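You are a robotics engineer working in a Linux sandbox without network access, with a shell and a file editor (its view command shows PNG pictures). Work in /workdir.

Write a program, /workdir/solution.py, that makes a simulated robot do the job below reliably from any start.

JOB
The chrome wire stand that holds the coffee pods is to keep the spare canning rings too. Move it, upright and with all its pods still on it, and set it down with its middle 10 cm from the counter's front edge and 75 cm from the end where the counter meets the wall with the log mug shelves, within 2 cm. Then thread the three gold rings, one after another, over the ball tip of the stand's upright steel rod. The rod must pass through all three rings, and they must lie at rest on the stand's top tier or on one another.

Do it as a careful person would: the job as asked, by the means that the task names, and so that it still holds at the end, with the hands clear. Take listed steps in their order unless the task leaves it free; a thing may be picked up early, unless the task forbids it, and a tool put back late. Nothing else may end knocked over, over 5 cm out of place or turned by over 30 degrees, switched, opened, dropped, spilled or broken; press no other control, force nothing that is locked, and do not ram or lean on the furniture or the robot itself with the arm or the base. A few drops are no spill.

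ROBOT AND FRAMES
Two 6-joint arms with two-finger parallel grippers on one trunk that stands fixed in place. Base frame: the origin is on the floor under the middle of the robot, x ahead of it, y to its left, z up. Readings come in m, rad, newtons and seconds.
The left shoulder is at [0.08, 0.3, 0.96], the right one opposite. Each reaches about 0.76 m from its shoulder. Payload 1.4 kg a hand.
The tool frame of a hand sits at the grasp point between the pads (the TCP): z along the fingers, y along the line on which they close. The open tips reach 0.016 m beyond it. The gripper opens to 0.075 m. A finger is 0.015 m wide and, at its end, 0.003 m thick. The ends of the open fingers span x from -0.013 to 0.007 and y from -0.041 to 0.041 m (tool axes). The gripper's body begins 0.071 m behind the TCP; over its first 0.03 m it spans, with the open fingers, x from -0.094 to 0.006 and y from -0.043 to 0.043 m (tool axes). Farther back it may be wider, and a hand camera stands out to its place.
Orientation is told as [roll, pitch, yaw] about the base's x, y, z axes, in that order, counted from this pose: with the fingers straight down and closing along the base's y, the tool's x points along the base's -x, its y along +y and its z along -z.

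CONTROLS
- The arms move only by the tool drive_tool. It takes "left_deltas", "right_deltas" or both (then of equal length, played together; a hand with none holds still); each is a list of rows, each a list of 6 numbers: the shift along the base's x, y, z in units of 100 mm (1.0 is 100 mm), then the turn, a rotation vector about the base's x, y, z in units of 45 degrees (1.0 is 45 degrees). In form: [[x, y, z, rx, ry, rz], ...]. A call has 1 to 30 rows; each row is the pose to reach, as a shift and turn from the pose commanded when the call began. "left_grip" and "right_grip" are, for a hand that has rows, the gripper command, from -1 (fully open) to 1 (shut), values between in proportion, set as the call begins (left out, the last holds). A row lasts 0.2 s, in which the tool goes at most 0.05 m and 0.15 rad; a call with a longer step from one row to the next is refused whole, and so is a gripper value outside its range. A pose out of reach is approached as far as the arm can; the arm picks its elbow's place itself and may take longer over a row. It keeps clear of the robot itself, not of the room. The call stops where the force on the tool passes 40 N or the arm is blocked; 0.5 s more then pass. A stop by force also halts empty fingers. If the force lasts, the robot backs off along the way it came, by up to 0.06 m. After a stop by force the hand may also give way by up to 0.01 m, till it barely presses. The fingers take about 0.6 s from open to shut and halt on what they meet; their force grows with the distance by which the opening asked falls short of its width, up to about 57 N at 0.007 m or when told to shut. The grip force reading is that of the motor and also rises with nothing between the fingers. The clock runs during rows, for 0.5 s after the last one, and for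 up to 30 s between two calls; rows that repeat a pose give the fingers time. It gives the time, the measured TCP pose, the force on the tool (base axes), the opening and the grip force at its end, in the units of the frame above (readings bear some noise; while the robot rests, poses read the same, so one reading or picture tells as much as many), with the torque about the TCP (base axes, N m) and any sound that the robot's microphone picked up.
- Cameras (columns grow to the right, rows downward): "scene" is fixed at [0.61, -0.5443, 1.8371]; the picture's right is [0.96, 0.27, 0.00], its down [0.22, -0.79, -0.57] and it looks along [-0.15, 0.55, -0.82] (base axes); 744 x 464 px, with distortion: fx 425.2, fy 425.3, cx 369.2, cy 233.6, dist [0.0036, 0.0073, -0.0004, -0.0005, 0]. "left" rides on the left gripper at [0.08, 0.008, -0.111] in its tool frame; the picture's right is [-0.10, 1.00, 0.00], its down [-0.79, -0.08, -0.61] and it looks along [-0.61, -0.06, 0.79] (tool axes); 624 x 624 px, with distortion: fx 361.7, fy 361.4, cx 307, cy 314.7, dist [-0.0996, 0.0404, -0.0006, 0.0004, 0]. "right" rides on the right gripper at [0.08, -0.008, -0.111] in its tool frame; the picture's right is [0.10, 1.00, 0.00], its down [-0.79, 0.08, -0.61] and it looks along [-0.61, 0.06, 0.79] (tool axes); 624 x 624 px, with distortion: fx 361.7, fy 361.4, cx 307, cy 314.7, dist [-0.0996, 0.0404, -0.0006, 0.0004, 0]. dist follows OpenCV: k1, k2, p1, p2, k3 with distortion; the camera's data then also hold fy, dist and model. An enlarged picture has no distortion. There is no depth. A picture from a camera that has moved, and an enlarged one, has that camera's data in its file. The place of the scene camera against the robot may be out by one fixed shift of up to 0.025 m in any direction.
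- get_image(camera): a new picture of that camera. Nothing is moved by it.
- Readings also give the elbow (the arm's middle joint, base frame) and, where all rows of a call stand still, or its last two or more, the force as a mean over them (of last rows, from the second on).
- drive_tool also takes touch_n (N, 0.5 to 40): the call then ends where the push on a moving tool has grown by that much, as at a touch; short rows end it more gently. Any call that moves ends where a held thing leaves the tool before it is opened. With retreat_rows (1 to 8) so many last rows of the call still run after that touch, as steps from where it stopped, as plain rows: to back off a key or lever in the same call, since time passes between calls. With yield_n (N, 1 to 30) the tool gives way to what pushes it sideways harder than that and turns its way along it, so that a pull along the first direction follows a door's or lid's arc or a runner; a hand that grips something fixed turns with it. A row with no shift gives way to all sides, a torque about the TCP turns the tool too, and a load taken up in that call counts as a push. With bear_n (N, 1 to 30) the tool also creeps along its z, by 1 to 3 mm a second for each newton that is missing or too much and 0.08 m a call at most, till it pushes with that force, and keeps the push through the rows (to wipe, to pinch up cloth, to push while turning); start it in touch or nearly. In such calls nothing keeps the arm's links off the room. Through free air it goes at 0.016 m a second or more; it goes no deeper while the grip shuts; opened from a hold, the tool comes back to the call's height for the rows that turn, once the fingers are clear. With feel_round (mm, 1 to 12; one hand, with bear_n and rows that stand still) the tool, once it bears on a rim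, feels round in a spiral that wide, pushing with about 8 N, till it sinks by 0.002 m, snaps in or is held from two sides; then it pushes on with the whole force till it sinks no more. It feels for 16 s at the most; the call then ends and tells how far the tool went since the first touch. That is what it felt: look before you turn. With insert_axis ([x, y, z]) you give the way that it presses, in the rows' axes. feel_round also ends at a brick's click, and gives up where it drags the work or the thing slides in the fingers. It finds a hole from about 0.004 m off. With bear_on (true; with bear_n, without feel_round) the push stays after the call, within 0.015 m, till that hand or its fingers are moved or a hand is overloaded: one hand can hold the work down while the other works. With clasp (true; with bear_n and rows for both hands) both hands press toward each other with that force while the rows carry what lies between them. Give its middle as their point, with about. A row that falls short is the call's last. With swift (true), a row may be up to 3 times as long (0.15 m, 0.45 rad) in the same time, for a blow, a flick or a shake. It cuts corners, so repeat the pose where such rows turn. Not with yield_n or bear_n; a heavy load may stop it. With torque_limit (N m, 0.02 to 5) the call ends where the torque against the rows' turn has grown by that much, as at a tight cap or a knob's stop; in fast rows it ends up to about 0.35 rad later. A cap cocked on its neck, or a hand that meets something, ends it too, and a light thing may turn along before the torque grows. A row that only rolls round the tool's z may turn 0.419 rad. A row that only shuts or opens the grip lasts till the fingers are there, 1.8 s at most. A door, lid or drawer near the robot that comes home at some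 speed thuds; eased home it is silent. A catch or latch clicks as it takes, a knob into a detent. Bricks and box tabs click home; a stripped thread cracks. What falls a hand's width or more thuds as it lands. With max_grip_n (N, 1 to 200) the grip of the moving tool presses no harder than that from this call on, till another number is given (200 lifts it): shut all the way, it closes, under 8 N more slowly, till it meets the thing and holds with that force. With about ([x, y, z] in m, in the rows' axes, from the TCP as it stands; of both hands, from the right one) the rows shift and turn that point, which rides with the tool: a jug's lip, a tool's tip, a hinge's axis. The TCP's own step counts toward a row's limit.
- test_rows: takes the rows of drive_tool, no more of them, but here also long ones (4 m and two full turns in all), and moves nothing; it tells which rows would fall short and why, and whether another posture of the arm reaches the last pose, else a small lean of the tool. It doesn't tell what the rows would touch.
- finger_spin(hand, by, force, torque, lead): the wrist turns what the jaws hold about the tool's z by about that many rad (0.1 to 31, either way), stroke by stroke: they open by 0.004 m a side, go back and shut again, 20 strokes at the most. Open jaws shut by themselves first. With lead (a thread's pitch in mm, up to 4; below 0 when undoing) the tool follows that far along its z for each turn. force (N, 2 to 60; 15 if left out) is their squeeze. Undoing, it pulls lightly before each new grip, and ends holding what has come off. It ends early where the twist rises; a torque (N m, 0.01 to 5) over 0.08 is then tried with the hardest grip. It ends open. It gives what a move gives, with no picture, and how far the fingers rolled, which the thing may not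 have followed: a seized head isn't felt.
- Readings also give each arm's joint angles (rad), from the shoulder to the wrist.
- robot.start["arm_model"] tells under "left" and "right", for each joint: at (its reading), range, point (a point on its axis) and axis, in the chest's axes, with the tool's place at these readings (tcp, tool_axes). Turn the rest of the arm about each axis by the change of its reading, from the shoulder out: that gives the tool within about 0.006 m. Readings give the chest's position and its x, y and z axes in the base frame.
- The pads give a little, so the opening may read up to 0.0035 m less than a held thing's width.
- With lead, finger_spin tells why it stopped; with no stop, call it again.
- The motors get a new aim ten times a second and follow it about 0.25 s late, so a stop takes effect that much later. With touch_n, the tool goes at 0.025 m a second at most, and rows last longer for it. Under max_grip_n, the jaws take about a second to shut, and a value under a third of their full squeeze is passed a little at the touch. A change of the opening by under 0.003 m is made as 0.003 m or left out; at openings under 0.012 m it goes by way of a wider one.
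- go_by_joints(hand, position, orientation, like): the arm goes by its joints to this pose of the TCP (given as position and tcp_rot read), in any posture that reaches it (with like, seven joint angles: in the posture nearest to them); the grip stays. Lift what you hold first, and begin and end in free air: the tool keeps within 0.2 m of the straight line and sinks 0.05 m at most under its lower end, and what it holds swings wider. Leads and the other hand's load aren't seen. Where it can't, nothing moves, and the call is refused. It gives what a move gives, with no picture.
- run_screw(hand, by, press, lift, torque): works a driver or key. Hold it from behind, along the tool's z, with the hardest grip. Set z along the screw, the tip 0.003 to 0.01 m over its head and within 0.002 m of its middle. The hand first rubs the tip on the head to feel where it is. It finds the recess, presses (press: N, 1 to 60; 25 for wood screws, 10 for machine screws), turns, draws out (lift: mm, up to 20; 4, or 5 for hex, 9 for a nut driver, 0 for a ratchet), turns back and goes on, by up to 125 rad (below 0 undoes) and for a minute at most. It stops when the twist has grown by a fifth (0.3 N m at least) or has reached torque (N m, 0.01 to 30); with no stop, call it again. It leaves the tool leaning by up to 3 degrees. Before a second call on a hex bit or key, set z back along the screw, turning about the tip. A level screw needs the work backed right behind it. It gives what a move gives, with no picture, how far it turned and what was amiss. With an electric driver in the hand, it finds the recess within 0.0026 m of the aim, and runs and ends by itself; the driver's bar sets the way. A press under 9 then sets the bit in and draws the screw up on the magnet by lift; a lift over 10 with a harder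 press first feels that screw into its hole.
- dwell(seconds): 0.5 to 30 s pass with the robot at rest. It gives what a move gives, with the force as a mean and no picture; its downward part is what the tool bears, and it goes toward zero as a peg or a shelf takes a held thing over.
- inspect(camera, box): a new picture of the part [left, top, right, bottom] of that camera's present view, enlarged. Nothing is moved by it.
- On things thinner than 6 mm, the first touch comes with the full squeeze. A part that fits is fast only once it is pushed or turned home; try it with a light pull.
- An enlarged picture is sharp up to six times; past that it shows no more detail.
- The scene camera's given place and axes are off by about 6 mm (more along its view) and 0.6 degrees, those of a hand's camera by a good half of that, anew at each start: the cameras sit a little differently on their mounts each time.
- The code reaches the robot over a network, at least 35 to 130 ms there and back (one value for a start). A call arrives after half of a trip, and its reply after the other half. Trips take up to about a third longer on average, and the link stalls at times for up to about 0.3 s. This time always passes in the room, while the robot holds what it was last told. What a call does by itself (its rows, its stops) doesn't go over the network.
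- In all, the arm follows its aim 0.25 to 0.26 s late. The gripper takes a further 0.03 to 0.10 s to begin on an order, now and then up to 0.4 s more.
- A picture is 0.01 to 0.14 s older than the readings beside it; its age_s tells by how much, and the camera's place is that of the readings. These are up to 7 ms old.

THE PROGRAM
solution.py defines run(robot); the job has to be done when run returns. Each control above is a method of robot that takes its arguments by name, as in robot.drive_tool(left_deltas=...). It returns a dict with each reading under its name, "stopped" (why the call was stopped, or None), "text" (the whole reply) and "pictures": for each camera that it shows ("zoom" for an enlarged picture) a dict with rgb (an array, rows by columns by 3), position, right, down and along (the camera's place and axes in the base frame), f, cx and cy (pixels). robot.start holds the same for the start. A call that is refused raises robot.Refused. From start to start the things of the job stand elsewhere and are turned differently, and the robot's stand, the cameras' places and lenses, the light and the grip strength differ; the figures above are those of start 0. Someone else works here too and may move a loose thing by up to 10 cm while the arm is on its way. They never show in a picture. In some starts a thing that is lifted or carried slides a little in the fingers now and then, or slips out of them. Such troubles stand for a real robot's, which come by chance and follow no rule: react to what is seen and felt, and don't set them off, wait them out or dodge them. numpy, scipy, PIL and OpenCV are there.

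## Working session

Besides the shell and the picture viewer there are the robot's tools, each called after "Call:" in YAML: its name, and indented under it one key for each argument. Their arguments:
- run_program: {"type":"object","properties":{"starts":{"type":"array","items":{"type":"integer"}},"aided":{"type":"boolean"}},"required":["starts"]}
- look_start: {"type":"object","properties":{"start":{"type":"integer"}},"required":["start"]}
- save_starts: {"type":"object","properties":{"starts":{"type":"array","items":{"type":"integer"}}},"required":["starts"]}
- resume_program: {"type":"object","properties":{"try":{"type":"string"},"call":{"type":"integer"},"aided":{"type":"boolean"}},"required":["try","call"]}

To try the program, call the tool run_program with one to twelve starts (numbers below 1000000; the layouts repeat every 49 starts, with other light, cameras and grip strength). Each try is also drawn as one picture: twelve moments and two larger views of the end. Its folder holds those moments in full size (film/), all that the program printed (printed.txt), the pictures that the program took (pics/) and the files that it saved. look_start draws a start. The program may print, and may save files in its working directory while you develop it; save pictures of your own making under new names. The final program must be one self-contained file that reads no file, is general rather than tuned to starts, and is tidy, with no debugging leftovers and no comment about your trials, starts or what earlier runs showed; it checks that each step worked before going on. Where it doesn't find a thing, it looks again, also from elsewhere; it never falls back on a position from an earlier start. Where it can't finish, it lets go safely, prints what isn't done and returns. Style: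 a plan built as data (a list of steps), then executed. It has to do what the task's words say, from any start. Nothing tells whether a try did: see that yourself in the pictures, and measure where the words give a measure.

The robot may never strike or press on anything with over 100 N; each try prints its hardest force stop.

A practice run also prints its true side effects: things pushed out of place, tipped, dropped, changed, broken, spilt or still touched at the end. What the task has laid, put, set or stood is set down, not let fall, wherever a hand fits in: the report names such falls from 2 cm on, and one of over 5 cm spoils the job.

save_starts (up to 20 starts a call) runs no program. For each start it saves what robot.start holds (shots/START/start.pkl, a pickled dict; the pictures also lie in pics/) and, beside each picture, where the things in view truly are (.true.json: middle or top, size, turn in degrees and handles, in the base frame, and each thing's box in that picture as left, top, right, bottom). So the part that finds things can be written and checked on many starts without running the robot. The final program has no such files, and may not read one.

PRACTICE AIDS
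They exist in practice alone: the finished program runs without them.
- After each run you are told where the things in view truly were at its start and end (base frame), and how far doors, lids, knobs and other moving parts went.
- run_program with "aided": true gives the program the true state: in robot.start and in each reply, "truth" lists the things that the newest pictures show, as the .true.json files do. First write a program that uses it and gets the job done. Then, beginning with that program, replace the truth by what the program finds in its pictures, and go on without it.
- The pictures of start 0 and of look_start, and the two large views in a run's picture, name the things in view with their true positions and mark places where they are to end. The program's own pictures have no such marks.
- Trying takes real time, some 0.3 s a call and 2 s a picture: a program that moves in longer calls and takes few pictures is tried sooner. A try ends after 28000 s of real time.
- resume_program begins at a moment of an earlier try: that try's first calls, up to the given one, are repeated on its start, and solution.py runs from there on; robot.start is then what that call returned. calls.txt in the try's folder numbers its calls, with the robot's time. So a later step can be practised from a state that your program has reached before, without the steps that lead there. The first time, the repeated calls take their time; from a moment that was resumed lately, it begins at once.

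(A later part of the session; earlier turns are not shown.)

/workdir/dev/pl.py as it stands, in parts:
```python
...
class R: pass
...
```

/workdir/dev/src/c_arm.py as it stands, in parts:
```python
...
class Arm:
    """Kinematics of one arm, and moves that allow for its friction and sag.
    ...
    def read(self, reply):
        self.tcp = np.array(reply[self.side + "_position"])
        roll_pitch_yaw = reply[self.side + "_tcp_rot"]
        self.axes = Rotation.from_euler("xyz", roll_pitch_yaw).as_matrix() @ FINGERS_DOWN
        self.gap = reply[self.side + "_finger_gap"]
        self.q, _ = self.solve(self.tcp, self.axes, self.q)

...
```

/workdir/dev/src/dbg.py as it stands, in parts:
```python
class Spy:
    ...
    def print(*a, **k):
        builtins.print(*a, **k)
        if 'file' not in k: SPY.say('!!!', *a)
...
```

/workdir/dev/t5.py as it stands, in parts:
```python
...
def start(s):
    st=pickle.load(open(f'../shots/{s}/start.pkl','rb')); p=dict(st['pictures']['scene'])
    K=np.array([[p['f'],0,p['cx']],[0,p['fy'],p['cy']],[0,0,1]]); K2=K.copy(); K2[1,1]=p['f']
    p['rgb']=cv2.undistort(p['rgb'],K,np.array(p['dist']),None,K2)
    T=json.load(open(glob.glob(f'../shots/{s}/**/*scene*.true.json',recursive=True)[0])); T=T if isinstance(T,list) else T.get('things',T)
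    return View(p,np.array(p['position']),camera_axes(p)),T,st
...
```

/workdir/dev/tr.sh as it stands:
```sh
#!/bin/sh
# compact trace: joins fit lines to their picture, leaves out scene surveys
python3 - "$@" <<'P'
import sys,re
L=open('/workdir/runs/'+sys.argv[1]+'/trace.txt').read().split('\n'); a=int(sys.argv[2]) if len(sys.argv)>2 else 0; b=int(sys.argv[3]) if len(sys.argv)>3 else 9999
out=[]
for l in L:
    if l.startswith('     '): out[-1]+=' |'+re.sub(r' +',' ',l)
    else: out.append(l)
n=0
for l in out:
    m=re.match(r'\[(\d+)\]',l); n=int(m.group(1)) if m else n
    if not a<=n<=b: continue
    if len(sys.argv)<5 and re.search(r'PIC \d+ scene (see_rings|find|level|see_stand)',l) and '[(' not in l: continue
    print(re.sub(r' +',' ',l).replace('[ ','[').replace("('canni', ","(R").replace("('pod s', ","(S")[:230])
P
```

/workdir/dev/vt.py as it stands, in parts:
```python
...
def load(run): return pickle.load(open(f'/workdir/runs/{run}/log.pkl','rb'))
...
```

```bash
cd /workdir; cat runs/013_start14/printed.txt | cut -c1-300; dev/tr.sh 013_start14 20 85
```

```text
set the stand down at its new place: the left arm was stopped on its way
Done: the stand is at its new place with the three rings on its rod.
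[21] t=21.6 take_stand l n=3 [259 303 937] t16 y1 g74.9 F[0 -1 0] 
[22] t=24.4 take_stand l n=11 [451 267 1122] t47 y10 g74.9 F[0 1 2] 
[23] PIC 17 left sight<take_stand | stand 0.59 [673 292 909] d[0 3 -1] lean[0.3 -0.2] err[18 -2 -1]
[24] t=27.3 take_stand l n=8 [532 282 1120] t86 y9 g74.9 F[2 1 3] 
[25] PIC 18 left sight<take_stand | stand 0.58 [671 279 907] d[-3 -12 -3] lean[-0.5 2.5] err[14 -9 -3]
[26] t=28.8 take_stand l n=2 [587 289 1122] t87 y9 g74.9 F[-8 1 -1] 
[27] PIC 19 left sight<take_stand | stand 0.56 [670 284 910] d[1 -4 0] lean[0.1 0.3] err[14 -9 0]
[28] t=30.9 take_stand l n=4 [645 298 1119] t87 y9 g74.9 F[-9 -1 -4] 
[29] PIC 20 left sight<take_stand | stand 0.54 [670 283 911] d[0 -2 1] lean[0.5 -0.3] err[15 -12 1]
[30] t=32.7 take_stand l n=1 [647 295 1119] t86 y9 g74.9 F[-2 1 -1] 
[31] PIC 21 left sight<take_stand | stand 0.52 [672 278 910] d[0 -4 0] lean[-0.1 0.1] err[16 -16 0]
[32] t=34.2 take_stand l n=1 [647 291 1121] t86 y9 g74.9 F[-1 1 0] 
[33] t=35.9 take_stand l n=3 [647 290 1121] t87 y9 g7.2 F[2 0 0] 
[34] t=37.5 carry_stand l n=5 [648 291 1151] t86 y9 g7.2 F[-1 0 -6] 
[35] PIC 22 scene see_held_stand<carry_stand [(S[0.658, 0.294, 1.062], 1)] | stand 0.53 [676 289 938] d[6 9 -2] lean[-1.3 -0.2] err[15 -6 1]
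[36] t=41.3 carry_stand l n=12 [529 181 1152] t84 y-9 g7.2 F[6 0 -2] 
[37] PIC 23 scene see_held_stand<carry_stand [(S[0.536, 0.182, 1.064], 0)] | stand 0.55 [549 177 940] d[-4 -2 1] lean[0.4 0.1] err[14 -5 1]
[38] t=46.4 carry_stand l n=20 [525 -100 1149] t84 y-36 g7.2 F[-9 8 -10] 
[39] PIC 24 scene see_held_stand<carry_stand [(S[0.534, -0.099, 1.058], 1)] | stand 0.56 [546 -102 933] d[-4 1 -4] lean[0.4 -0.5] err[13 -4 0]
[40] t=51.7 carry_stand l n=21 [535 -200 1158] t85 y-42 g7.2 F[-2 3 -4] 
[41] PIC 25 scene see_held_stand<place_stand [(S[0.545, -0.2, 1.064], 1)] | stand 0.57 [556 -204 940] d[-2 -1 -2] lean[0.3 -0.4] err[12 -5 1]
[42] t=53.5 place_stand l n=2 [539 -201 1136] t83 y-43 g7.2 F[12 -14 2] 
[43] t=54.3 place_stand l n=1 [538 -200 1145] t84 y-42 g7.2 F[9 -10 0] 
[44] t=55.5 place_stand l n=1 [535 -197 1131] t81 y-42 g7.2 F[0 0 -1] STOP stopped in row 1 (left hand): the arm was blocked; the commanded pose is now the measured one 
!!! set the stand down at its new place: the left arm was stopped on its way
[45] t=56.5 lower_stand l n=2 [541 -196 1144] t84 y-43 g7.2 F[-2 3 -9] 
[46] t=60.6 lower_stand l n=18 [541 -199 1128] t83 y-42 g7.2 F[3 -4 -1] 
[47] t=62.2 let_go l n=3 [540 -199 1135] t84 y-43 g74.9 F[3 -3 0] 
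[48] t=67.8 withdraw l n=25 [263 299 960] t20 y4 g74.9 F[0 0 1] 
[49] PIC 26 scene see_stand<find [(S[0.547, -0.197, 1.035], 0)] | stand 0.04 [718 225 924] d[47 -54 14] lean[-0.3 -0.4] err[171 421 14] | stand 0.10 [680 316 942] d[8 37 32] lean[-4.4 20.5] err[123 557 24]
[58] t=76.4 look_at_stack r n=3 [258 -299 929] t15 y0 g74.9 F[0 0 0] 
[59] t=80.1 look_at_stack r n=16 [396 -221 1166] t41 y13 g74.9 F[-3 -2 -6] 
[60] PIC 35 right sight<orient | stand 0.67 [574 -201 909] d[15 1 -1] lean[-0.5 -0.6] err[26 -5 -1]
[61] PIC 36 right look_at_stack | ring_ 0.00 [559 -202 1080] d[0 0 0] lean[0. 0.] err[-19 159 163]
[62] t=84.6 withdraw r n=13 [256 -300 936] t15 y0 g74.9 F[-2 -1 1] 
[63] t=86.5 take_ring r n=3 [255 -300 934] t14 y0 g39.9 F[1 1 0] 
[64] t=90.0 take_ring r n=15 [560 -391 974] t45 y-9 g39.9 F[-8 1 -2] 
[65] PIC 37 right sight<take_ring | ring_ 0.66 [590 -370 914] d[2 -2 -4] lean[-0. 0.6] err[12 -9 -3]
[66] t=91.3 take_ring r n=2 [563 -391 954] t45 y-9 g39.9 F[7 -1 2] 
[67] PIC 38 right sight<take_ring | ring_ 0.63 [590 -368 918] d[0 1 0] lean[-0. 0.3] err[12 -7 1]
[68] t=93.2 take_ring r n=4 [562 -391 930] t45 y-9 g39.9 F[-5 0 1] 
[69] t=94.7 take_ring r n=3 [562 -391 929] t45 y-9 g6.1 F[-3 0 2] 
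[70] t=95.9 take_ring r n=3 [560 -392 958] t44 y-9 g6.1 F[1 0 -3] 
[71] PIC 39 right see_held_ring<take_ring [(R[0.569, -0.358, 0.945], 2)] | ring_ 0.53 [582 -368 946] d[-6 3 0] lean[0.4 -1.2] err[13 -10 1] | ring_ 0.00 [587 -371 945] d[0 0 0] lean[0.9 -0.3] err[18 -13 0]
[72] t=98.2 thread r n=5 [611 -368 962] t45 y-7 g6.1 F[-7 1 -2] 
[73] PIC 40 right see_held_ring<thread [(R[0.619, -0.336, 0.95], 1)] | ring_ 0.57 [631 -344 950] d[0 0 0] lean[-0.2 -0.7] err[12 -8 0] | ring_ 0.57 [631 -344 950] d[0 0 0] lean[-0.2 -0.7] err[12 -8 0]
[74] t=106.0 thread r n=30 [608 -370 1197] t63 y-6 g6.1 F[-5 2 -6] 
[75] t=108.0 thread r n=7 [545 -228 1202] t54 y8 g6.1 F[7 1 6] 
[76] PIC 41 right see_held_ring<thread [(R[0.545, -0.193, 1.189], 9)] | ring_ 0.42 [557 -202 1191] d[1 1 0] lean[-8.7 -2.1] err[12 -9 2] | ring_ 0.42 [557 -202 1191] d[1 1 0] lean[-8.7 -2.1] err[12 -9 2]
[77] PIC 42 right orient_by_ball<thread [(R[0.544, -0.193, 1.185], 8)] | tip_o 0.43 [562 -204 915] d[3 -3 5] lean[0. 0.] err[15 -7 5]
[78] t=112.0 thread r n=12 [550 -232 1119] t45 y9 g6.1 F[12 2 7] 
[79] PIC 43 right see_held_ring<thread [(R[0.548, -0.198, 1.106], 1)] | ring_ 0.38 [555 -204 1102] d[-3 -1 1] lean[1.1 -0.8] err[7 -6 -4] | ring_ 0.00 [558 -203 1102] d[0 0 0] lean[0.9 -0.6] err[10 -5 -4]
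[80] PIC 44 right sight<orient [(R[0.548, -0.198, 1.105], 1)] | stand 0.49 [556 -201 908] d[-4 0 -2] lean[-0.1 -0.4] err[9 -5 -2]
[81] t=114.7 lay_ring r n=5 [548 -230 1099] t45 y9 g6.1 F[10 1 8] 
[82] t=117.3 lay_ring r n=3 [549 -232 1099] t45 y8 g20.1 F[-1 0 0] 
[83] t=120.2 lay_ring r n=12 [497 -242 1137] t44 y8 g20.1 F[8 2 8] 
[84] t=122.2 look_at_stack r n=3 [497 -241 1136] t44 y8 g74.9 F[-4 0 -4] 
[85] t=123.7 look_at_stack r n=4 [405 -227 1170] t43 y12 g74.9 F[6 -1 6] 
```

```bash
cd /workdir; cat runs/013_start22/printed.txt | cut -c1-300; dev/tr.sh 013_start22 20 85
```

```text
set the stand down at its new place: the left arm was stopped on its way
thread ring 1: the right arm was stopped on its way
thread ring 3: no loose ring is to be seen
thread ring 3: no loose ring is to be seen
thread ring 3: no loose ring is to be seen
thread ring 3: no loose ring is to be seen
thread ring 3: no loose ring is to be seen
thread ring 3: no loose ring is to be seen
thread ring 3: no loose ring is to be seen
Not done: thread ring 3
[21] t=23.8 take_stand l n=3 [260 300 932] t15 y-0 g75.0 F[0 -1 2] 
[22] t=27.6 take_stand l n=16 [500 338 1116] t46 y19 g75.0 F[-5 1 -4] 
[23] PIC 17 left sight<take_stand | stand 0.56 [698 399 910] d[-1 1 0] lean[0.1 -0.3] err[16 -13 0]
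[24] t=30.7 take_stand l n=8 [575 365 1117] t86 y20 g75.0 F[-2 0 2] 
[25] PIC 18 left sight<take_stand | stand 0.52 [692 406 913] d[-6 8 3] lean[0.4 -0.9] err[11 -7 3]
[26] t=32.8 take_stand l n=4 [627 390 1120] t86 y20 g75.0 F[-9 -2 -4] 
[27] PIC 19 left sight<take_stand | stand 0.61 [694 403 911] d[0 0 1] lean[-0. 0.1] err[12 -7 1]
[28] t=35.2 take_stand l n=5 [683 410 1120] t86 y20 g75.0 F[-8 -1 -3] 
[29] PIC 20 left sight<take_stand | stand 0.53 [692 404 910] d[-2 1 0] lean[0.2 -0. ] err[10 -7 0]
[30] t=37.7 take_stand l n=3 [683 412 1120] t85 y21 g7.2 F[-5 -2 0] 
[31] t=39.4 carry_stand l n=5 [682 412 1155] t85 y21 g7.2 F[-13 -2 -11] 
[32] PIC 21 scene see_held_stand<carry_stand [(S[0.682, 0.41, 1.069], 1)] | stand 0.53 [693 393 946] d[3 -13 1] lean[1.4 0.8] err[14 -15 2]
[33] t=42.9 carry_stand l n=10 [593 319 1144] t86 y7 g7.2 F[7 1 -2] 
[34] PIC 22 scene see_held_stand<carry_stand [(S[0.593, 0.321, 1.058], 1)] | stand 0.51 [605 305 937] d[0 2 2] lean[0.5 -0.2] err[13 -17 4]
[35] t=49.5 carry_stand l n=26 [596 -48 1148] t86 y-28 g7.2 F[-12 9 -10] 
[36] PIC 23 scene see_held_stand<carry_stand [(S[0.597, -0.047, 1.06], 1)] | stand 0.60 [611 -61 937] d[7 2 -4] lean[-0.2 -0.9] err[13 -16 2]
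[37] t=54.9 carry_stand l n=20 [600 -146 1152] t86 y-34 g7.2 F[-7 7 -8] 
[38] PIC 24 scene see_held_stand<place_stand [(S[0.6, -0.146, 1.062], 0)] | stand 0.60 [612 -161 939] d[0 1 -2] lean[0.1 -0.4] err[12 -16 2]
[39] t=57.0 place_stand l n=2 [602 -148 1131] t86 y-34 g7.2 F[14 -11 0] 
[40] t=58.3 place_stand l n=1 [600 -146 1126] t84 y-34 g7.1 F[-3 2 -2] STOP stopped in row 1 (left hand): the arm was blocked; the commanded pose is now the measured one 
!!! set the stand down at its new place: the left arm was stopped on its way
[41] t=59.3 lower_stand l n=2 [603 -147 1141] t86 y-34 g7.2 F[-11 9 -10] 
[42] t=63.4 lower_stand l n=17 [602 -148 1124] t86 y-34 g7.2 F[8 -7 3] 
[43] t=65.0 let_go l n=3 [602 -149 1124] t86 y-34 g75.0 F[3 -2 0] 
[44] t=70.7 withdraw l n=25 [261 299 949] t17 y-2 g75.0 F[3 -1 3] 
[45] PIC 25 scene see_stand<find [(S[0.601, -0.147, 1.035], 0)] | stand 0.03 [674 411 908] d[-19 6 -2] lean[-0.8 2. ] err[71 562 -2] | stand 0.08 [722 439 936] d[30 35 26] lean[-6.7 15.6] err[107 620 20]
[54] t=80.4 look_at_stack r n=3 [259 -301 929] t15 y-1 g75.0 F[-1 0 0] 
[55] t=86.2 look_at_stack r n=25 [470 -190 1164] t41 y15 g75.0 F[-7 -3 -8] 
[56] PIC 34 right sight<orient | stand 0.67 [630 -152 920] d[14 9 10] lean[-2.7 1. ] err[24 -3 10]
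[57] PIC 35 right look_at_stack | ring_ 0.00 [616 -161 1080] d[0 0 0] lean[0. 0.] err[3 -172 163]
[58] t=91.7 withdraw r n=16 [260 -300 932] t17 y1 g75.0 F[0 -1 3] 
[59] t=93.8 take_ring r n=3 [259 -300 931] t17 y1 g40.0 F[0 0 1] 
[60] t=100.4 take_ring r n=30 [578 32 979] t46 y33 g40.0 F[-12 -8 -3] 
[61] t=101.8 take_ring r n=4 [593 40 966] t47 y33 g40.0 F[-9 -6 -2] 
[62] PIC 36 right sight<take_ring | ring_ 0.73 [624 4 925] d[-3 8 8] lean[-0.1 -0.7] err[11 -7 8]
[63] t=103.3 take_ring r n=1 [592 47 958] t47 y32 g40.0 F[13 7 3] 
[64] PIC 37 right sight<take_ring | ring_ 0.68 [623 5 921] d[0 2 4] lean[-0.3 -0.2] err[10 -6 4]
[65] t=104.7 take_ring r n=1 [589 49 956] t47 y32 g40.0 F[-3 -4 -4] 
[66] t=105.6 take_ring r n=1 [591 48 963] t48 y32 g40.0 F[13 7 3] 
[67] PIC 38 right sight<take_ring | ring_ 0.71 [623 4 916] d[-1 0 -1] lean[0.1 0.1] err[10 -7 -1]
[68] t=107.7 take_ring r n=4 [589 48 938] t47 y32 g40.0 F[9 6 4] 
[69] t=109.3 take_ring r n=3 [589 49 938] t48 y33 g5.8 F[4 2 1] 
[70] t=111.4 take_ring r n=7 [589 49 972] t47 y33 g5.8 F[-9 -7 -2] 
[71] PIC 39 right see_held_ring<take_ring [(R[0.614, 0.012, 0.952], 0)] | ring_ 0.61 [624 6 949] d[1 1 -1] lean[0.1 0.3] err[10 -6 -3] | ring_ 0.61 [624 6 949] d[1 1 -1] lean[0.1 0.3] err[10 -6 -3]
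[72] t=112.9 thread r n=1 [578 41 967] t47 y33 g5.8 F[14 10 3] 
[73] PIC 40 right see_held_ring<thread [(R[0.601, 0.005, 0.943], 1)] | ring_ 0.64 [613 -1 944] d[0 0 0] lean[0.1 0.5] err[12 -6 1] | ring_ 0.64 [613 -1 945] d[0 0 0] lean[0.1 0.5] err[12 -6 2]
[74] t=120.3 thread r n=29 [585 -115 1210] t65 y20 g5.8 F[2 2 0] 
[75] PIC 41 right see_held_ring<thread [(R[0.603, -0.147, 1.189], 18)] | ring_ 0.52 [616 -162 1191] d[0 0 0] lean[-16. -5.8] err[13 -15 2] | ring_ 0.52 [616 -162 1191] d[0 0 0] lean[-16. -5.8] err[13 -15 2]
[76] PIC 42 right orient_by_ball<thread | tip_o 0.47 [612 -162 913] d[-4 -1 3] lean[0. 0.] err[11 -15 3]
[77] t=125.8 thread r n=17 [586 -113 1122] t51 y20 g5.8 F[-2 -1 -1] 
[78] PIC 43 right see_held_ring<thread [(R[0.6, -0.149, 1.101], 4)] | ring_ 0.39 [616 -161 1098] d[1 0 0] lean[-2.7 -1.1] err[16 -12 -3] | ring_ 0.39 [616 -161 1098] d[1 0 0] lean[-2.6 -1.1] err[16 -12 -3]
[79] PIC 44 right sight<orient | stand 0.48 [615 -160 908] d[-2 1 -2] lean[0.3 0.5] err[15 -12 -2]
[80] t=129.7 lay_ring r n=7 [586 -109 1107] t49 y20 g5.8 F[-6 -2 -2] 
[81] t=131.6 lay_ring r n=3 [588 -107 1102] t48 y20 g19.7 F[4 3 2] 
[82] t=132.5 lay_ring r n=9 [588 -107 1102] t48 y20 g19.7 F[5 2 2] ["right hand out of reach, approached as far as the arm can: row 1 (row 1: the arm can't take that pose from this posture; short by 0.006 m and 0.017 rad)"]
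!!! thread ring 1: the right arm was stopped on its way
[83] t=139.8 withdraw r n=29 [259 -302 954] t18 y0 g19.7 F[2 -1 3] 
[84] PIC 45 scene see_stand<find [(R[0.6, -0.146, 1.086], 0)] | stand 0.63 [615 -162 912] d[-2 -1 2] lean[0.1 -0. ] err[14 -15 2] | PODS 4
```

```bash
cd /workdir; sed -n 78,86p runs/013_start22/calls.txt | cut -c1-600; python3 - <<'E'
import pickle,numpy as np
L=pickle.load(open('runs/013_start22/log.pkl','rb'))
for i in (38,40,41,43,44,45): print(i,L[i]['call'],L[i]['state']['right_joint angles'],L[i]['state']['right_position'])
m=L[0]['state']['arm_model']['right']; print(m['range'],m['at'])
E
dev/tr.sh 013_start22 86 160
```

```text
78 125.9 s inspect
79 126.8 s inspect
80 129.7 s drive_tool
81 131.6 s drive_tool
82 132.5 s drive_tool
83 139.8 s drive_tool
84 139.9 s inspect
85 140.8 s inspect
86 141.5 s inspect
38 67 [0.59, 0.983, 0.0, 0.627, 0.698, 1.607, 0.002] [0.5913, 0.0484, 0.9629]
40 73 [0.588, 0.885, 0.0, 0.784, 0.651, 1.593, -0.007] [0.5777, 0.0411, 0.9668]
41 75 [0.344, 0.661, 0.0, 0.339, 1.0, 1.581, -0.019] [0.5846, -0.1146, 1.2104]
43 78 [0.347, 0.78, 0.0, 0.339, 1.136, 1.587, -0.014] [0.5858, -0.1127, 1.1223]
44 79 [0.347, 0.78, 0.0, 0.339, 1.136, 1.587, -0.014] [0.5858, -0.1127, 1.1223]
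45 84 [0.014, -0.415, 0.0, 2.25, 0.988, 1.597, -0.005] [0.2592, -0.3016, 0.9535]
[[-2.58309, 3.01942], [-1.53589, 2.05949], [0.0, 0.0], [0.03491, 3.05433], [-1.53589, 1.53589], [0.03491, 3.10669], [-2.05949, 2.05949]] [0.00454, 0.46757, 0.0, 1.627, 1.03952, 1.56626, -0.00419]
[91] t=145.6 search l n=3 [301 301 1038] t27 y-1 g75.0 F[-3 0 -4] 
[92] t=147.8 search l n=8 [266 155 1140] t28 y-37 g75.0 F[-1 2 -2] 
[98] PIC 57 left find<search 
[99] PIC 58 left see_rings<find | ring_ 0.80 [595 102 908] d[15 -3 -9] lean[0.7 1.2] err[13 -20 -9]
[100] t=153.9 search l n=7 [313 299 1140] t28 y-1 g75.0 F[-3 -2 -6] 
[107] PIC 65 left find<search 
[108] PIC 66 left see_rings<find | ring_ 0.75 [596 109 913] d[6 -1 -5] lean[0.2 0.8] err[14 -13 -4]
[109] t=160.7 search l n=8 [260 299 950] t17 y-2 g75.0 F[1 0 2] 
[110] t=162.1 search r n=4 [299 -302 1040] t28 y0 g19.7 F[-1 -2 -1] 
[111] t=164.6 search r n=9 [264 -159 1141] t28 y35 g19.7 F[-2 -1 -5] 
[117] PIC 72 right find<search 
[118] PIC 73 right see_rings<find | ring_ 0.50 [592 100 909] d[17 20 -9] lean[0.5 0.2] err[10 -22 -8]
[119] PIC 74 right see_rings<find | ring_ 0.00 [545 30 918] d[0 0 0] lean[0. 0.] err[-37 -92 0]
[120] t=171.0 search r n=7 [312 -302 1143] t28 y0 g19.7 F[1 0 2] 
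[125] PIC 79 right find<search 
[126] PIC 80 right see_rings<find | ring_ 0.72 [551 -445 904] d[16 -5 -14] lean[0.3 0.9] err[15 -28 -13]
[127] PIC 81 right see_rings<find | ring_ 0.40 [564 61 921] d[-1 1 3] lean[3.5 2.5] err[-18 -61 4]
[128] PIC 82 right see_rings<find | ring_ 0.00 [820 70 918] d[0 0 0] lean[0. 0.] err[238 -52 0]
[129] t=177.8 search r n=8 [259 -302 953] t18 y0 g19.7 F[2 2 4] 
[130] t=179.4 look_at_stack r n=3 [259 -301 952] t18 y1 g74.8 F[2 -2 1] 
[131] t=185.4 look_at_stack r n=27 [473 -180 1182] t45 y16 g74.8 F[-6 -3 -8] 
[132] PIC 83 right sight<orient | stand 0.61 [617 -165 902] d[0 -4 -8] lean[-0. 0.] err[16 -18 -8]
[133] PIC 84 right look_at_stack | ring_ 0.74 [615 -160 1077] d[-2 1 -3] lean[0.2 0.1] err[15 -14 -9]
[134] t=190.7 withdraw r n=16 [260 -302 954] t18 y1 g74.8 F[0 -1 3] 
[135] t=193.2 take_ring r n=3 [259 -302 952] t18 y1 g39.8 F[1 -1 2] 
[136] t=200.0 take_ring r n=30 [480 31 1039] t38 y52 g39.8 F[-6 -5 -3] 
[137] t=203.9 take_ring r n=16 [557 141 979] t55 y54 g39.8 F[2 0 -1] 
[138] PIC 85 right sight<take_ring | ring_ 0.67 [589 119 915] d[-7 12 -3] lean[-0. 0.] err[7 -3 -2]
[139] t=206.4 take_ring r n=5 [548 150 964] t54 y53 g39.8 F[-10 -10 -2] 
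[140] PIC 86 right sight<take_ring | ring_ 0.67 [588 119 918] d[-1 0 0] lean[-0.1 -0.2] err[6 -3 1]
[141] t=209.3 take_ring r n=8 [547 149 939] t51 y53 g39.8 F[-9 -9 -2] 
[142] t=210.7 take_ring r n=3 [549 150 942] t52 y53 g4.2 F[-7 -6 1] 
[143] t=212.4 take_ring r n=5 [548 147 986] t55 y53 g4.9 F[-9 -7 -3] 
[144] PIC 87 right see_held_ring<take_ring [(R[0.582, 0.123, 0.964], 4)] | ring_ 0.47 [590 116 963] d[1 -1 -2] lean[-2.1 -3.3] err[8 -7 -1] | ring_ 0.47 [590 116 963] d[1 -1 -2] lean[-2. -3.3] err[8 -7 -1]
[145] t=215.3 thread r n=7 [574 36 970] t47 y33 g4.2 F[-3 -2 -2] 
[146] PIC 88 right see_held_ring<thread [(R[0.599, 0.004, 0.947], 4)] | ring_ 0.63 [610 -5 946] d[1 2 0] lean[2.7 2.1] err[11 -9 -1] | ring_ 0.63 [610 -5 946] d[1 2 0] lean[2.7 2.1] err[11 -9 -1]
[147] t=223.5 thread r n=30 [577 -74 1219] t68 y23 g4.2 F[5 3 4] 
[148] t=224.5 thread r n=2 [578 -120 1222] t66 y19 g4.2 F[0 1 -1] 
[149] PIC 89 right see_held_ring<thread [(R[0.6, -0.152, 1.201], 16)] | ring_ 0.51 [612 -167 1202] d[1 0 0] lean[-14.4 -4.5] err[12 -15 1] | ring_ 0.50 [611 -168 1202] d[-1 -1 -1] lean[-14.1 -4.3] err[11 -16 1]
[150] PIC 90 right orient_by_ball<thread | tip_o 0.50 [613 -162 912] d[-4 0 2] lean[0. 0.] err[12 -15 2]
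[151] t=228.8 thread r n=9 [581 -114 1221] t67 y20 g4.2 F[2 0 1] 
[152] t=229.6 thread r n=1 [580 -118 1227] t67 y19 g4.2 F[-2 -1 -2] 
[153] t=230.5 thread r n=1 [580 -116 1226] t67 y19 g4.2 F[-2 -1 -3] 
[154] PIC 91 right see_held_ring<thread [(R[0.603, -0.15, 1.204], 17)] | ring_ 0.51 [613 -164 1204] d[-1 -1 0] lean[-15.1 -4.9] err[10 -14 0] | ring_ 0.51 [613 -164 1204] d[-1 -1 0] lean[-15. -4.9] err[10 -14 0]
[155] PIC 92 right orient_by_ball<thread | tip_o 0.50 [611 -160 911] d[-5 2 1] lean[0. 0.] err[10 -13 1]
[156] t=236.7 thread r n=18 [583 -112 1131] t52 y19 g4.2 F[4 1 2] 
[157] PIC 93 right see_held_ring<thread [(R[0.601, -0.148, 1.107], 1)] | ring_ 0.45 [615 -162 1106] d[1 1 0] lean[-1. 0.3] err[14 -14 -1] | ring_ 0.00 [614 -163 1106] d[0 0 0] lean[-0.6 0.5] err[13 -15 -1]
[158] PIC 94 right sight<orient | stand 0.46 [616 -160 911] d[0 1 1] lean[-0.1 -0.1] err[15 -13 1]
[159] t=239.9 lay_ring r n=5 [584 -112 1122] t53 y20 g4.2 F[10 3 9] 
[160] t=242.2 lay_ring r n=3 [583 -112 1123] t53 y20 g20.2 F[0 0 0] 
```

```bash
cd /workdir/dev; cat > t14.py <<'E'
from pl import *
import glob
for run in sorted(glob.glob('../runs/01[23]*')):
    L=pickle.load(open(run+'/log.pkl','rb'))
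    r=R(); r.start=dict(L[0]['state']); r.start['pictures']={c:dict(p,rgb=np.zeros((624,624,3))) for c,p in L[0]['pics'].items()}
    out=[]
    for side in ('left','right'):
        a=Arm(r,side); seen=set()
        for e in L[1:]:
            j=e['state'][side+'_joint angles']
            if tuple(j) in seen: continue
            seen.add(tuple(j)); a.q=np.delete(j,2); a.read(e['state'])
            if j[3]<0.5: out.append((side[0],j[3],round(a.q[2],3)))
    print(run[8:],' '.join(f'{s}{x:.3f}/{y:.3f}' for s,x,y in sorted(out,key=lambda o:o[1])[:9]))
E
python3 t14.py
```

```text
012_start0 
012_start1 r0.456/0.454
012_start2 
012_start3 r0.386/0.382 r0.431/0.423 r0.436/0.448 r0.497/0.491
013_start14 r0.311/0.335 r0.323/0.342 r0.374/0.378 r0.394/0.396 r0.438/0.432 r0.438/0.433 r0.445/0.443 r0.496/0.495
013_start17 r0.269/0.324 r0.323/0.327 r0.347/0.375 r0.379/0.391
013_start22 r0.337/0.338 r0.339/0.349 r0.339/0.339 r0.344/0.361 r0.360/0.359 r0.360/0.362 r0.375/0.379 r0.407/0.413 r0.469/0.465
013_start27 
013_start33 r0.026/0.451 r0.026/0.448 r0.028/0.443 r0.028/0.450 r0.028/0.446 r0.028/0.448 r0.030/0.453 r0.030/0.459 r0.030/0.449
013_start9 
```

```bash
cd /workdir/dev; python3 - <<'E'
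import pickle,numpy as np
d=pickle.load(open('../shots/22/start.pkl','rb')); print(d.keys()); print(d['text'][:1500])
for s in range(0,36,3):
    d=pickle.load(open(f'../shots/{s}/start.pkl','rb')); print(s,d['left_position'],d['left_tcp_rot'],d['right_position'],d['right_tcp_rot'],d['right_joint angles'])
E
cd ..; dev/tr.sh 013_start33 60 150
```

```text
dict_keys(['stopped', 'text', 'time_s', 'left_position', 'left_tcp_rot', 'left_contact_force', 'left_torque', 'left_finger_gap', 'left_grasp_force', 'left_joint angles', 'left_elbow', 'right_position', 'right_tcp_rot', 'right_contact_force', 'right_torque', 'right_finger_gap', 'right_grasp_force', 'right_joint angles', 'right_elbow', 'chest position', 'chest axes', 'pictures', 'arm_model'])
time_s: 0.0
left_position: [0.3975, 0.2998, 0.8852]
left_tcp_rot: [-0.009, -0.002, -0.003]
left_contact_force: [-0.5, -0.7, 0.4]
left_torque: [-0.04, -0.01, 0.02]
left_finger_gap: 0.075
left_grasp_force: 0.0
left_joint angles: [-0.002, 0.468, 0.0, 1.625, 1.047, 1.562, -0.005]
left_elbow: [0.199, 0.2999, 1.1959]
right_position: [0.3989, -0.2979, 0.8846]
right_tcp_rot: [0.005, -0.007, 0.009]
right_contact_force: [0.5, 1.3, 0.5]
right_torque: [0.02, 0.02, 0.04]
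right_finger_gap: 0.075
right_grasp_force: 0.1
right_joint angles: [0.005, 0.468, 0.0, 1.627, 1.04, 1.566, -0.003]
right_elbow: [0.199, -0.299, 1.1959]
chest position: [-0.0, -0.0001, 0.96]
chest axes: [[1.0, 0.0, 0.0], [0.0, 1.0, 0.0], [0.0, 0.0, 1.0]]
0 [0.3978, 0.3025, 0.8857] [0.007, -0.003, -0.004] [0.3991, -0.2973, 0.8844] [0.007, -0.008, 0.011] [0.005, 0.468, 0.0, 1.627, 1.038, 1.564, -0.005]
3 [0.3977, 0.3029, 0.8853] [0.007, -0.003, 0.002] [0.3971, -0.2997, 0.8847] [-0.005, -0.002, 0.009] [0.005, 0.466, 0.0, 1.63, 1.044, 1.576, -0.005]
6 [0.3979, 0.3018, 0.8852] [0.007, -0.004, -0.004] [0.3975, -0.3027, 0.8845] [-0.005, -0.002, 0.002] [-0.005, 0.468, 0.0, 1.628, 1.045, 1.576, -0.005]
9 [0.3969, 0.3015, 0.8856] [-0.004, 0.0, 0.0] [0.3979, -0.3008, 0.8846] [0.007, -0.005, 0.0] [-0.005, 0.468, 0.0, 1.628, 1.042, 1.564, -0.005]
12 [0.3963, 0.2992, 0.8848] [-0.009, 0.002, -0.005] [0.3967, -0.3005, 0.8844] [0.009, 0.001, 0.0] [-0.005, 0.468, 0.0, 1.628, 1.047, 1.562, -0.005]
15 [0.3931, 0.2994, 0.8895] [-0.007, 0.017, -0.004] [0.3941, -0.3004, 0.8844] [-0.009, 0.012, 0.01] [0.005, 0.469, 0.0, 1.628, 1.056, 1.581, -0.007]
18 [0.3059, 0.3002, 0.8854] [0.007, -0.001, -0.007] [0.3979, -0.303, 0.8851] [-0.007, -0.003, 0.0] [-0.005, 0.466, 0.0, 1.628, 1.044, 1.578, -0.003]
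21 [0.3974, 0.2994, 0.886] [0.007, -0.002, -0.009] [0.3981, -0.3033, 0.8851] [-0.007, -0.005, -0.002] [-0.005, 0.466, 0.0, 1.627, 1.044, 1.578, -0.003]
24 [0.3029, 0.3002, 0.8903] [0.008, 0.008, -0.009] [0.3978, -0.3019, 0.885] [-0.003, -0.003, 0.0] [-0.003, 0.466, 0.0, 1.628, 1.044, 1.574, -0.003]
27 [0.3974, 0.3011, 0.8852] [0.007, -0.002, -0.005] [0.3981, -0.3028, 0.8843] [-0.007, -0.003, 0.001] [-0.005, 0.468, 0.0, 1.628, 1.042, 1.578, -0.005]
30 [0.393, 0.3009, 0.8906] [0.007, 0.019, -0.005] [0.3978, -0.3031, 0.8853] [-0.007, -0.004, 0.0] [-0.005, 0.466, 0.0, 1.627, 1.045, 1.578, -0.005]
33 [0.3969, 0.2976, 0.8857] [-0.007, 0.0, -0.01] [0.3989, -0.2981, 0.8844] [0.007, -0.007, 0.007] [0.002, 0.468, 0.0, 1.627, 1.04, 1.564, -0.003]
[60] t=83.7 look_at_stack r n=21 [462 -217 1157] t41 y12 g75.0 F[-7 -2 -9] 
[61] PIC 38 right sight<orient | stand 0.63 [609 -184 925] d[8 13 15] lean[-2.5 -3.8] err[6 7 15]
[62] PIC 39 right look_at_stack | ring_ 0.00 [601 -196 1080] d[0 0 0] lean[0. 0.] err[0 -178 163]
[63] t=88.8 withdraw r n=15 [261 -300 928] t17 y-1 g75.0 F[-1 0 1] 
[64] t=91.0 take_ring r n=3 [260 -300 927] t17 y-1 g40.0 F[2 0 2] 
[65] t=96.1 take_ring r n=22 [575 10 964] t48 y31 g40.0 F[-8 -5 -3] 
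[66] PIC 40 right sight<take_ring | ring_ 0.67 [603 -15 928] d[1 2 11] lean[-0.2 -0.3] err[2 3 11]
[67] t=98.3 take_ring r n=5 [576 10 939] t48 y31 g40.0 F[1 0 5] 
[68] t=99.1 take_ring r n=1 [575 10 940] t49 y31 g40.0 F[4 2 3] 
[69] t=100.0 take_ring r n=1 [576 9 939] t49 y31 g39.8 F[4 2 8] 
[70] t=101.4 take_ring r n=3 [576 10 939] t49 y31 g5.9 F[0 -1 3] 
[71] t=102.6 take_ring r n=3 [575 10 976] t49 y31 g5.9 F[-4 -2 -2] 
[72] PIC 41 right see_held_ring<take_ring [(R[0.598, -0.019, 0.954], 1)] | ring_ 0.57 [600 -17 955] d[-1 -3 0] lean[-0.9 0.6] err[2 2 1] | ring_ 0.57 [600 -17 955] d[-1 -3 0] lean[-0.9 0.6] err[2 2 1]
[73] t=104.3 thread r n=2 [588 -8 971] t48 y29 g5.9 F[-7 -4 -2] 
[74] PIC 42 right see_held_ring<thread [(R[0.609, -0.036, 0.95], 1)] | ring_ 0.52 [612 -36 950] d[0 0 0] lean[-0.2 0.8] err[3 0 0] | ring_ 0.52 [612 -36 950] d[0 0 0] lean[-0.2 0.9] err[3 0 0]
[75] t=112.0 thread r n=30 [580 -78 1213] t67 y24 g5.9 F[-4 -1 -2] 
[76] t=113.7 thread r n=4 [580 -165 1211] t63 y17 g5.9 F[7 3 3] 
[77] PIC 43 right see_held_ring<thread [(R[0.594, -0.193, 1.184], 14)] | ring_ 0.49 [600 -196 1191] d[0 0 0] lean[-13.7 -2.8] err[6 -3 7] | ring_ 0.49 [600 -196 1191] d[0 0 0] lean[-13.7 -2.9] err[6 -3 7]
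[78] PIC 44 right orient_by_ball<thread [(R[0.588, -0.195, 1.193], 15)] | tip_o 0.51 [608 -201 909] d[7 -5 -1] lean[0. 0.] err[10 -2 -1]
[79] t=118.6 thread r n=15 [583 -168 1109] t46 y15 g5.9 F[7 2 3] 
[80] PIC 45 right see_held_ring<thread [(R[0.592, -0.2, 1.087], 2)] | ring_ 0.46 [599 -195 1087] d[0 0 0] lean[1.8 1.4] err[7 5 0] | ring_ 0.00 [599 -195 1087] d[0 0 0] lean[2.7 1.6] err[7 5 0]
[81] PIC 46 right sight<orient [(R[0.593, -0.199, 1.087], 2)] | stand 0.47 [599 -197 911] d[-1 0 1] lean[1.1 0.8] err[4 4 1]
[82] t=121.8 lay_ring r n=6 [587 -165 1104] t46 y16 g5.9 F[9 2 4] 
[83] t=123.2 lay_ring r n=3 [587 -163 1102] t46 y15 g19.9 F[6 1 4] 
[84] t=126.5 lay_ring r n=13 [537 -175 1136] t45 y16 g19.9 F[10 3 7] 
[85] t=128.1 look_at_stack r n=3 [538 -175 1143] t46 y16 g74.8 F[4 1 3] 
[86] t=129.5 look_at_stack r n=4 [462 -224 1168] t43 y11 g74.8 F[7 0 7] 
[87] PIC 47 right sight<orient [(R[0.596, -0.194, 1.086], 0)] | stand 0.59 [602 -193 910] d[2 3 0] lean[-1. -0.4] err[2 5 0]
[88] PIC 48 right look_at_stack<thread | ring_ 0.65 [599 -192 1083] d[-2 5 3] lean[0.1 0.1] err[3 2 -3]
[89] t=134.4 withdraw r n=15 [258 -299 939] t18 y-1 g74.8 F[1 0 2] 
[97] t=140.9 take_ring r n=3 [258 -299 939] t18 y-1 g39.8 F[0 0 2] 
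[98] t=147.6 take_ring r n=30 [671 -431 981] t47 y-12 g39.8 F[-14 3 -4] 
[99] t=149.0 take_ring r n=4 [684 -434 978] t48 y-12 g39.8 F[-14 3 -4] 
[100] PIC 56 right sight<take_ring | ring_ 0.62 [711 -413 935] d[9 -12 18] lean[-1.9 1.2] err[12 -11 18]
[101] t=150.4 take_ring r n=1 [695 -446 981] t51 y-11 g39.8 F[-8 3 -1] 
[102] t=151.3 take_ring r n=1 [690 -444 966] t49 y-12 g39.8 F[9 -2 0] 
[103] t=152.3 take_ring r n=1 [696 -446 1005] t54 y-11 g39.8 F[-1 0 0] 
[104] PIC 57 right sight<take_ring | ring_ 0.62 [708 -414 910] d[-2 -2 -7] lean[1.3 -0.1] err[9 -12 -7]
[105] t=154.2 take_ring r n=3 [692 -447 977] t50 y-12 g39.8 F[-10 3 -2] 
[106] t=155.0 take_ring r n=1 [690 -445 962] t48 y-12 g39.8 F[-4 2 0] 
[107] t=155.8 take_ring r n=1 [690 -448 973] t50 y-12 g39.8 F[-18 6 -5] 
[108] PIC 58 right sight<take_ring | ring_ 0.57 [711 -414 919] d[2 0 2] lean[-0.4 -0.1] err[12 -12 2]
[109] t=158.1 take_ring r n=4 [691 -446 938] t48 y-12 g39.8 F[14 -3 1] 
[110] t=158.9 take_ring r n=1 [695 -448 950] t50 y-12 g39.8 F[7 -2 2] 
[111] t=159.7 take_ring r n=1 [692 -447 945] t49 y-12 g39.8 F[-9 3 -3] 
[112] t=161.4 take_ring r n=3 [694 -448 948] t50 y-12 g3.9 F[5 -1 -1] 
[113] t=164.0 take_ring r n=10 [692 -446 954] t48 y-11 g3.9 F[-29 7 -12] 
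[114] PIC 59 right see_held_ring<take_ring [(R[0.7, -0.403, 0.918], 1)] | ring_ 0.26 [707 -410 931] d[-4 3 5] lean[-2.4 -5. ] err[7 -7 13] | ring_ 0.26 [707 -410 931] d[-4 3 5] lean[-2.3 -5.2] err[7 -7 13]
!!! thread ring 2: the ring is not to be seen in the hand
[115] t=167.0 put_ring_aside r n=7 [691 -445 962] t49 y-9 g3.9 F[-10 2 -2] 
[116] t=168.6 lay_ring r n=5 [691 -444 934] t48 y-9 g3.9 F[14 -4 2] 
[117] t=170.0 lay_ring r n=3 [694 -445 942] t49 y-10 g19.9 F[8 -2 2] 
[118] t=173.7 lay_ring r n=15 [645 -435 974] t48 y-9 g19.9 F[13 -3 3] 
[119] t=178.2 withdraw r n=19 [260 -300 955] t20 y-1 g19.9 F[0 0 2] 
[120] PIC 60 scene see_stand<find [(R[0.705, -0.409, 0.917], 0)] | stand 0.61 [601 -196 910] d[0 0 0] lean[0.1 0. ] err[3 3 0] | PODS 4
[126] t=184.3 take_ring r n=3 [260 -300 954] t20 y-1 g40.0 F[0 1 1] 
[127] t=191.1 take_ring r n=30 [650 -433 1010] t47 y-13 g40.0 F[-14 3 -5] 
[128] t=194.0 take_ring r n=11 [684 -440 955] t46 y-12 g40.0 F[-19 5 -8] 
[129] PIC 66 right sight<take_ring | ring_ 0.58 [719 -420 915] d[11 -12 -3] lean[0.3 -0.1] err[14 -11 -2]
[130] t=195.5 take_ring r n=2 [692 -450 943] t47 y-12 g40.0 F[-10 2 -3] 
[131] t=196.3 take_ring r n=1 [703 -452 971] t52 y-12 g40.0 F[1 0 -1] 
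[132] PIC 67 right sight<take_ring | ring_ 0.61 [710 -418 897] d[-10 2 -20] lean[3.3 -0.5] err[5 -9 -20]
[133] t=198.5 take_ring r n=3 [700 -454 976] t53 y-12 g40.0 F[-7 3 2] 
[134] t=199.3 take_ring r n=1 [699 -452 959] t50 y-12 g40.0 F[-6 1 -1] 
[135] t=200.4 take_ring r n=1 [692 -452 933] t47 y-13 g40.0 F[0 0 -2] STOP stopped in row 1 (right hand): the force on the tool passed its limit at 40 N (the readings are from after the stop); the commanded pose is now the measure
!!! thread ring 2: the right arm was stopped on its way
[136] t=206.0 withdraw r n=24 [261 -301 941] t17 y-1 g40.0 F[0 0 1] 
[144] t=212.1 take_ring r n=3 [261 -301 941] t17 y-1 g40.0 F[0 0 2] 
[145] t=218.8 take_ring r n=30 [641 -432 1002] t44 y-13 g40.0 F[-9 2 -4] 
[146] t=222.0 take_ring r n=12 [693 -443 983] t51 y-13 g40.0 F[-15 4 -3] 
[147] PIC 75 right sight<take_ring | ring_ 0.65 [720 -420 943] d[12 -12 25] lean[-3.6 0.7] err[15 -11 26]
[148] t=223.7 take_ring r n=2 [700 -454 983] t53 y-12 g40.0 F[-10 2 -2] 
[149] t=224.8 take_ring r n=1 [698 -451 977] t52 y-12 g40.0 F[0 0 0] 
[150] t=225.6 take_ring r n=1 [699 -454 971] t52 y-12 g40.0 F[-8 2 -2] 
```

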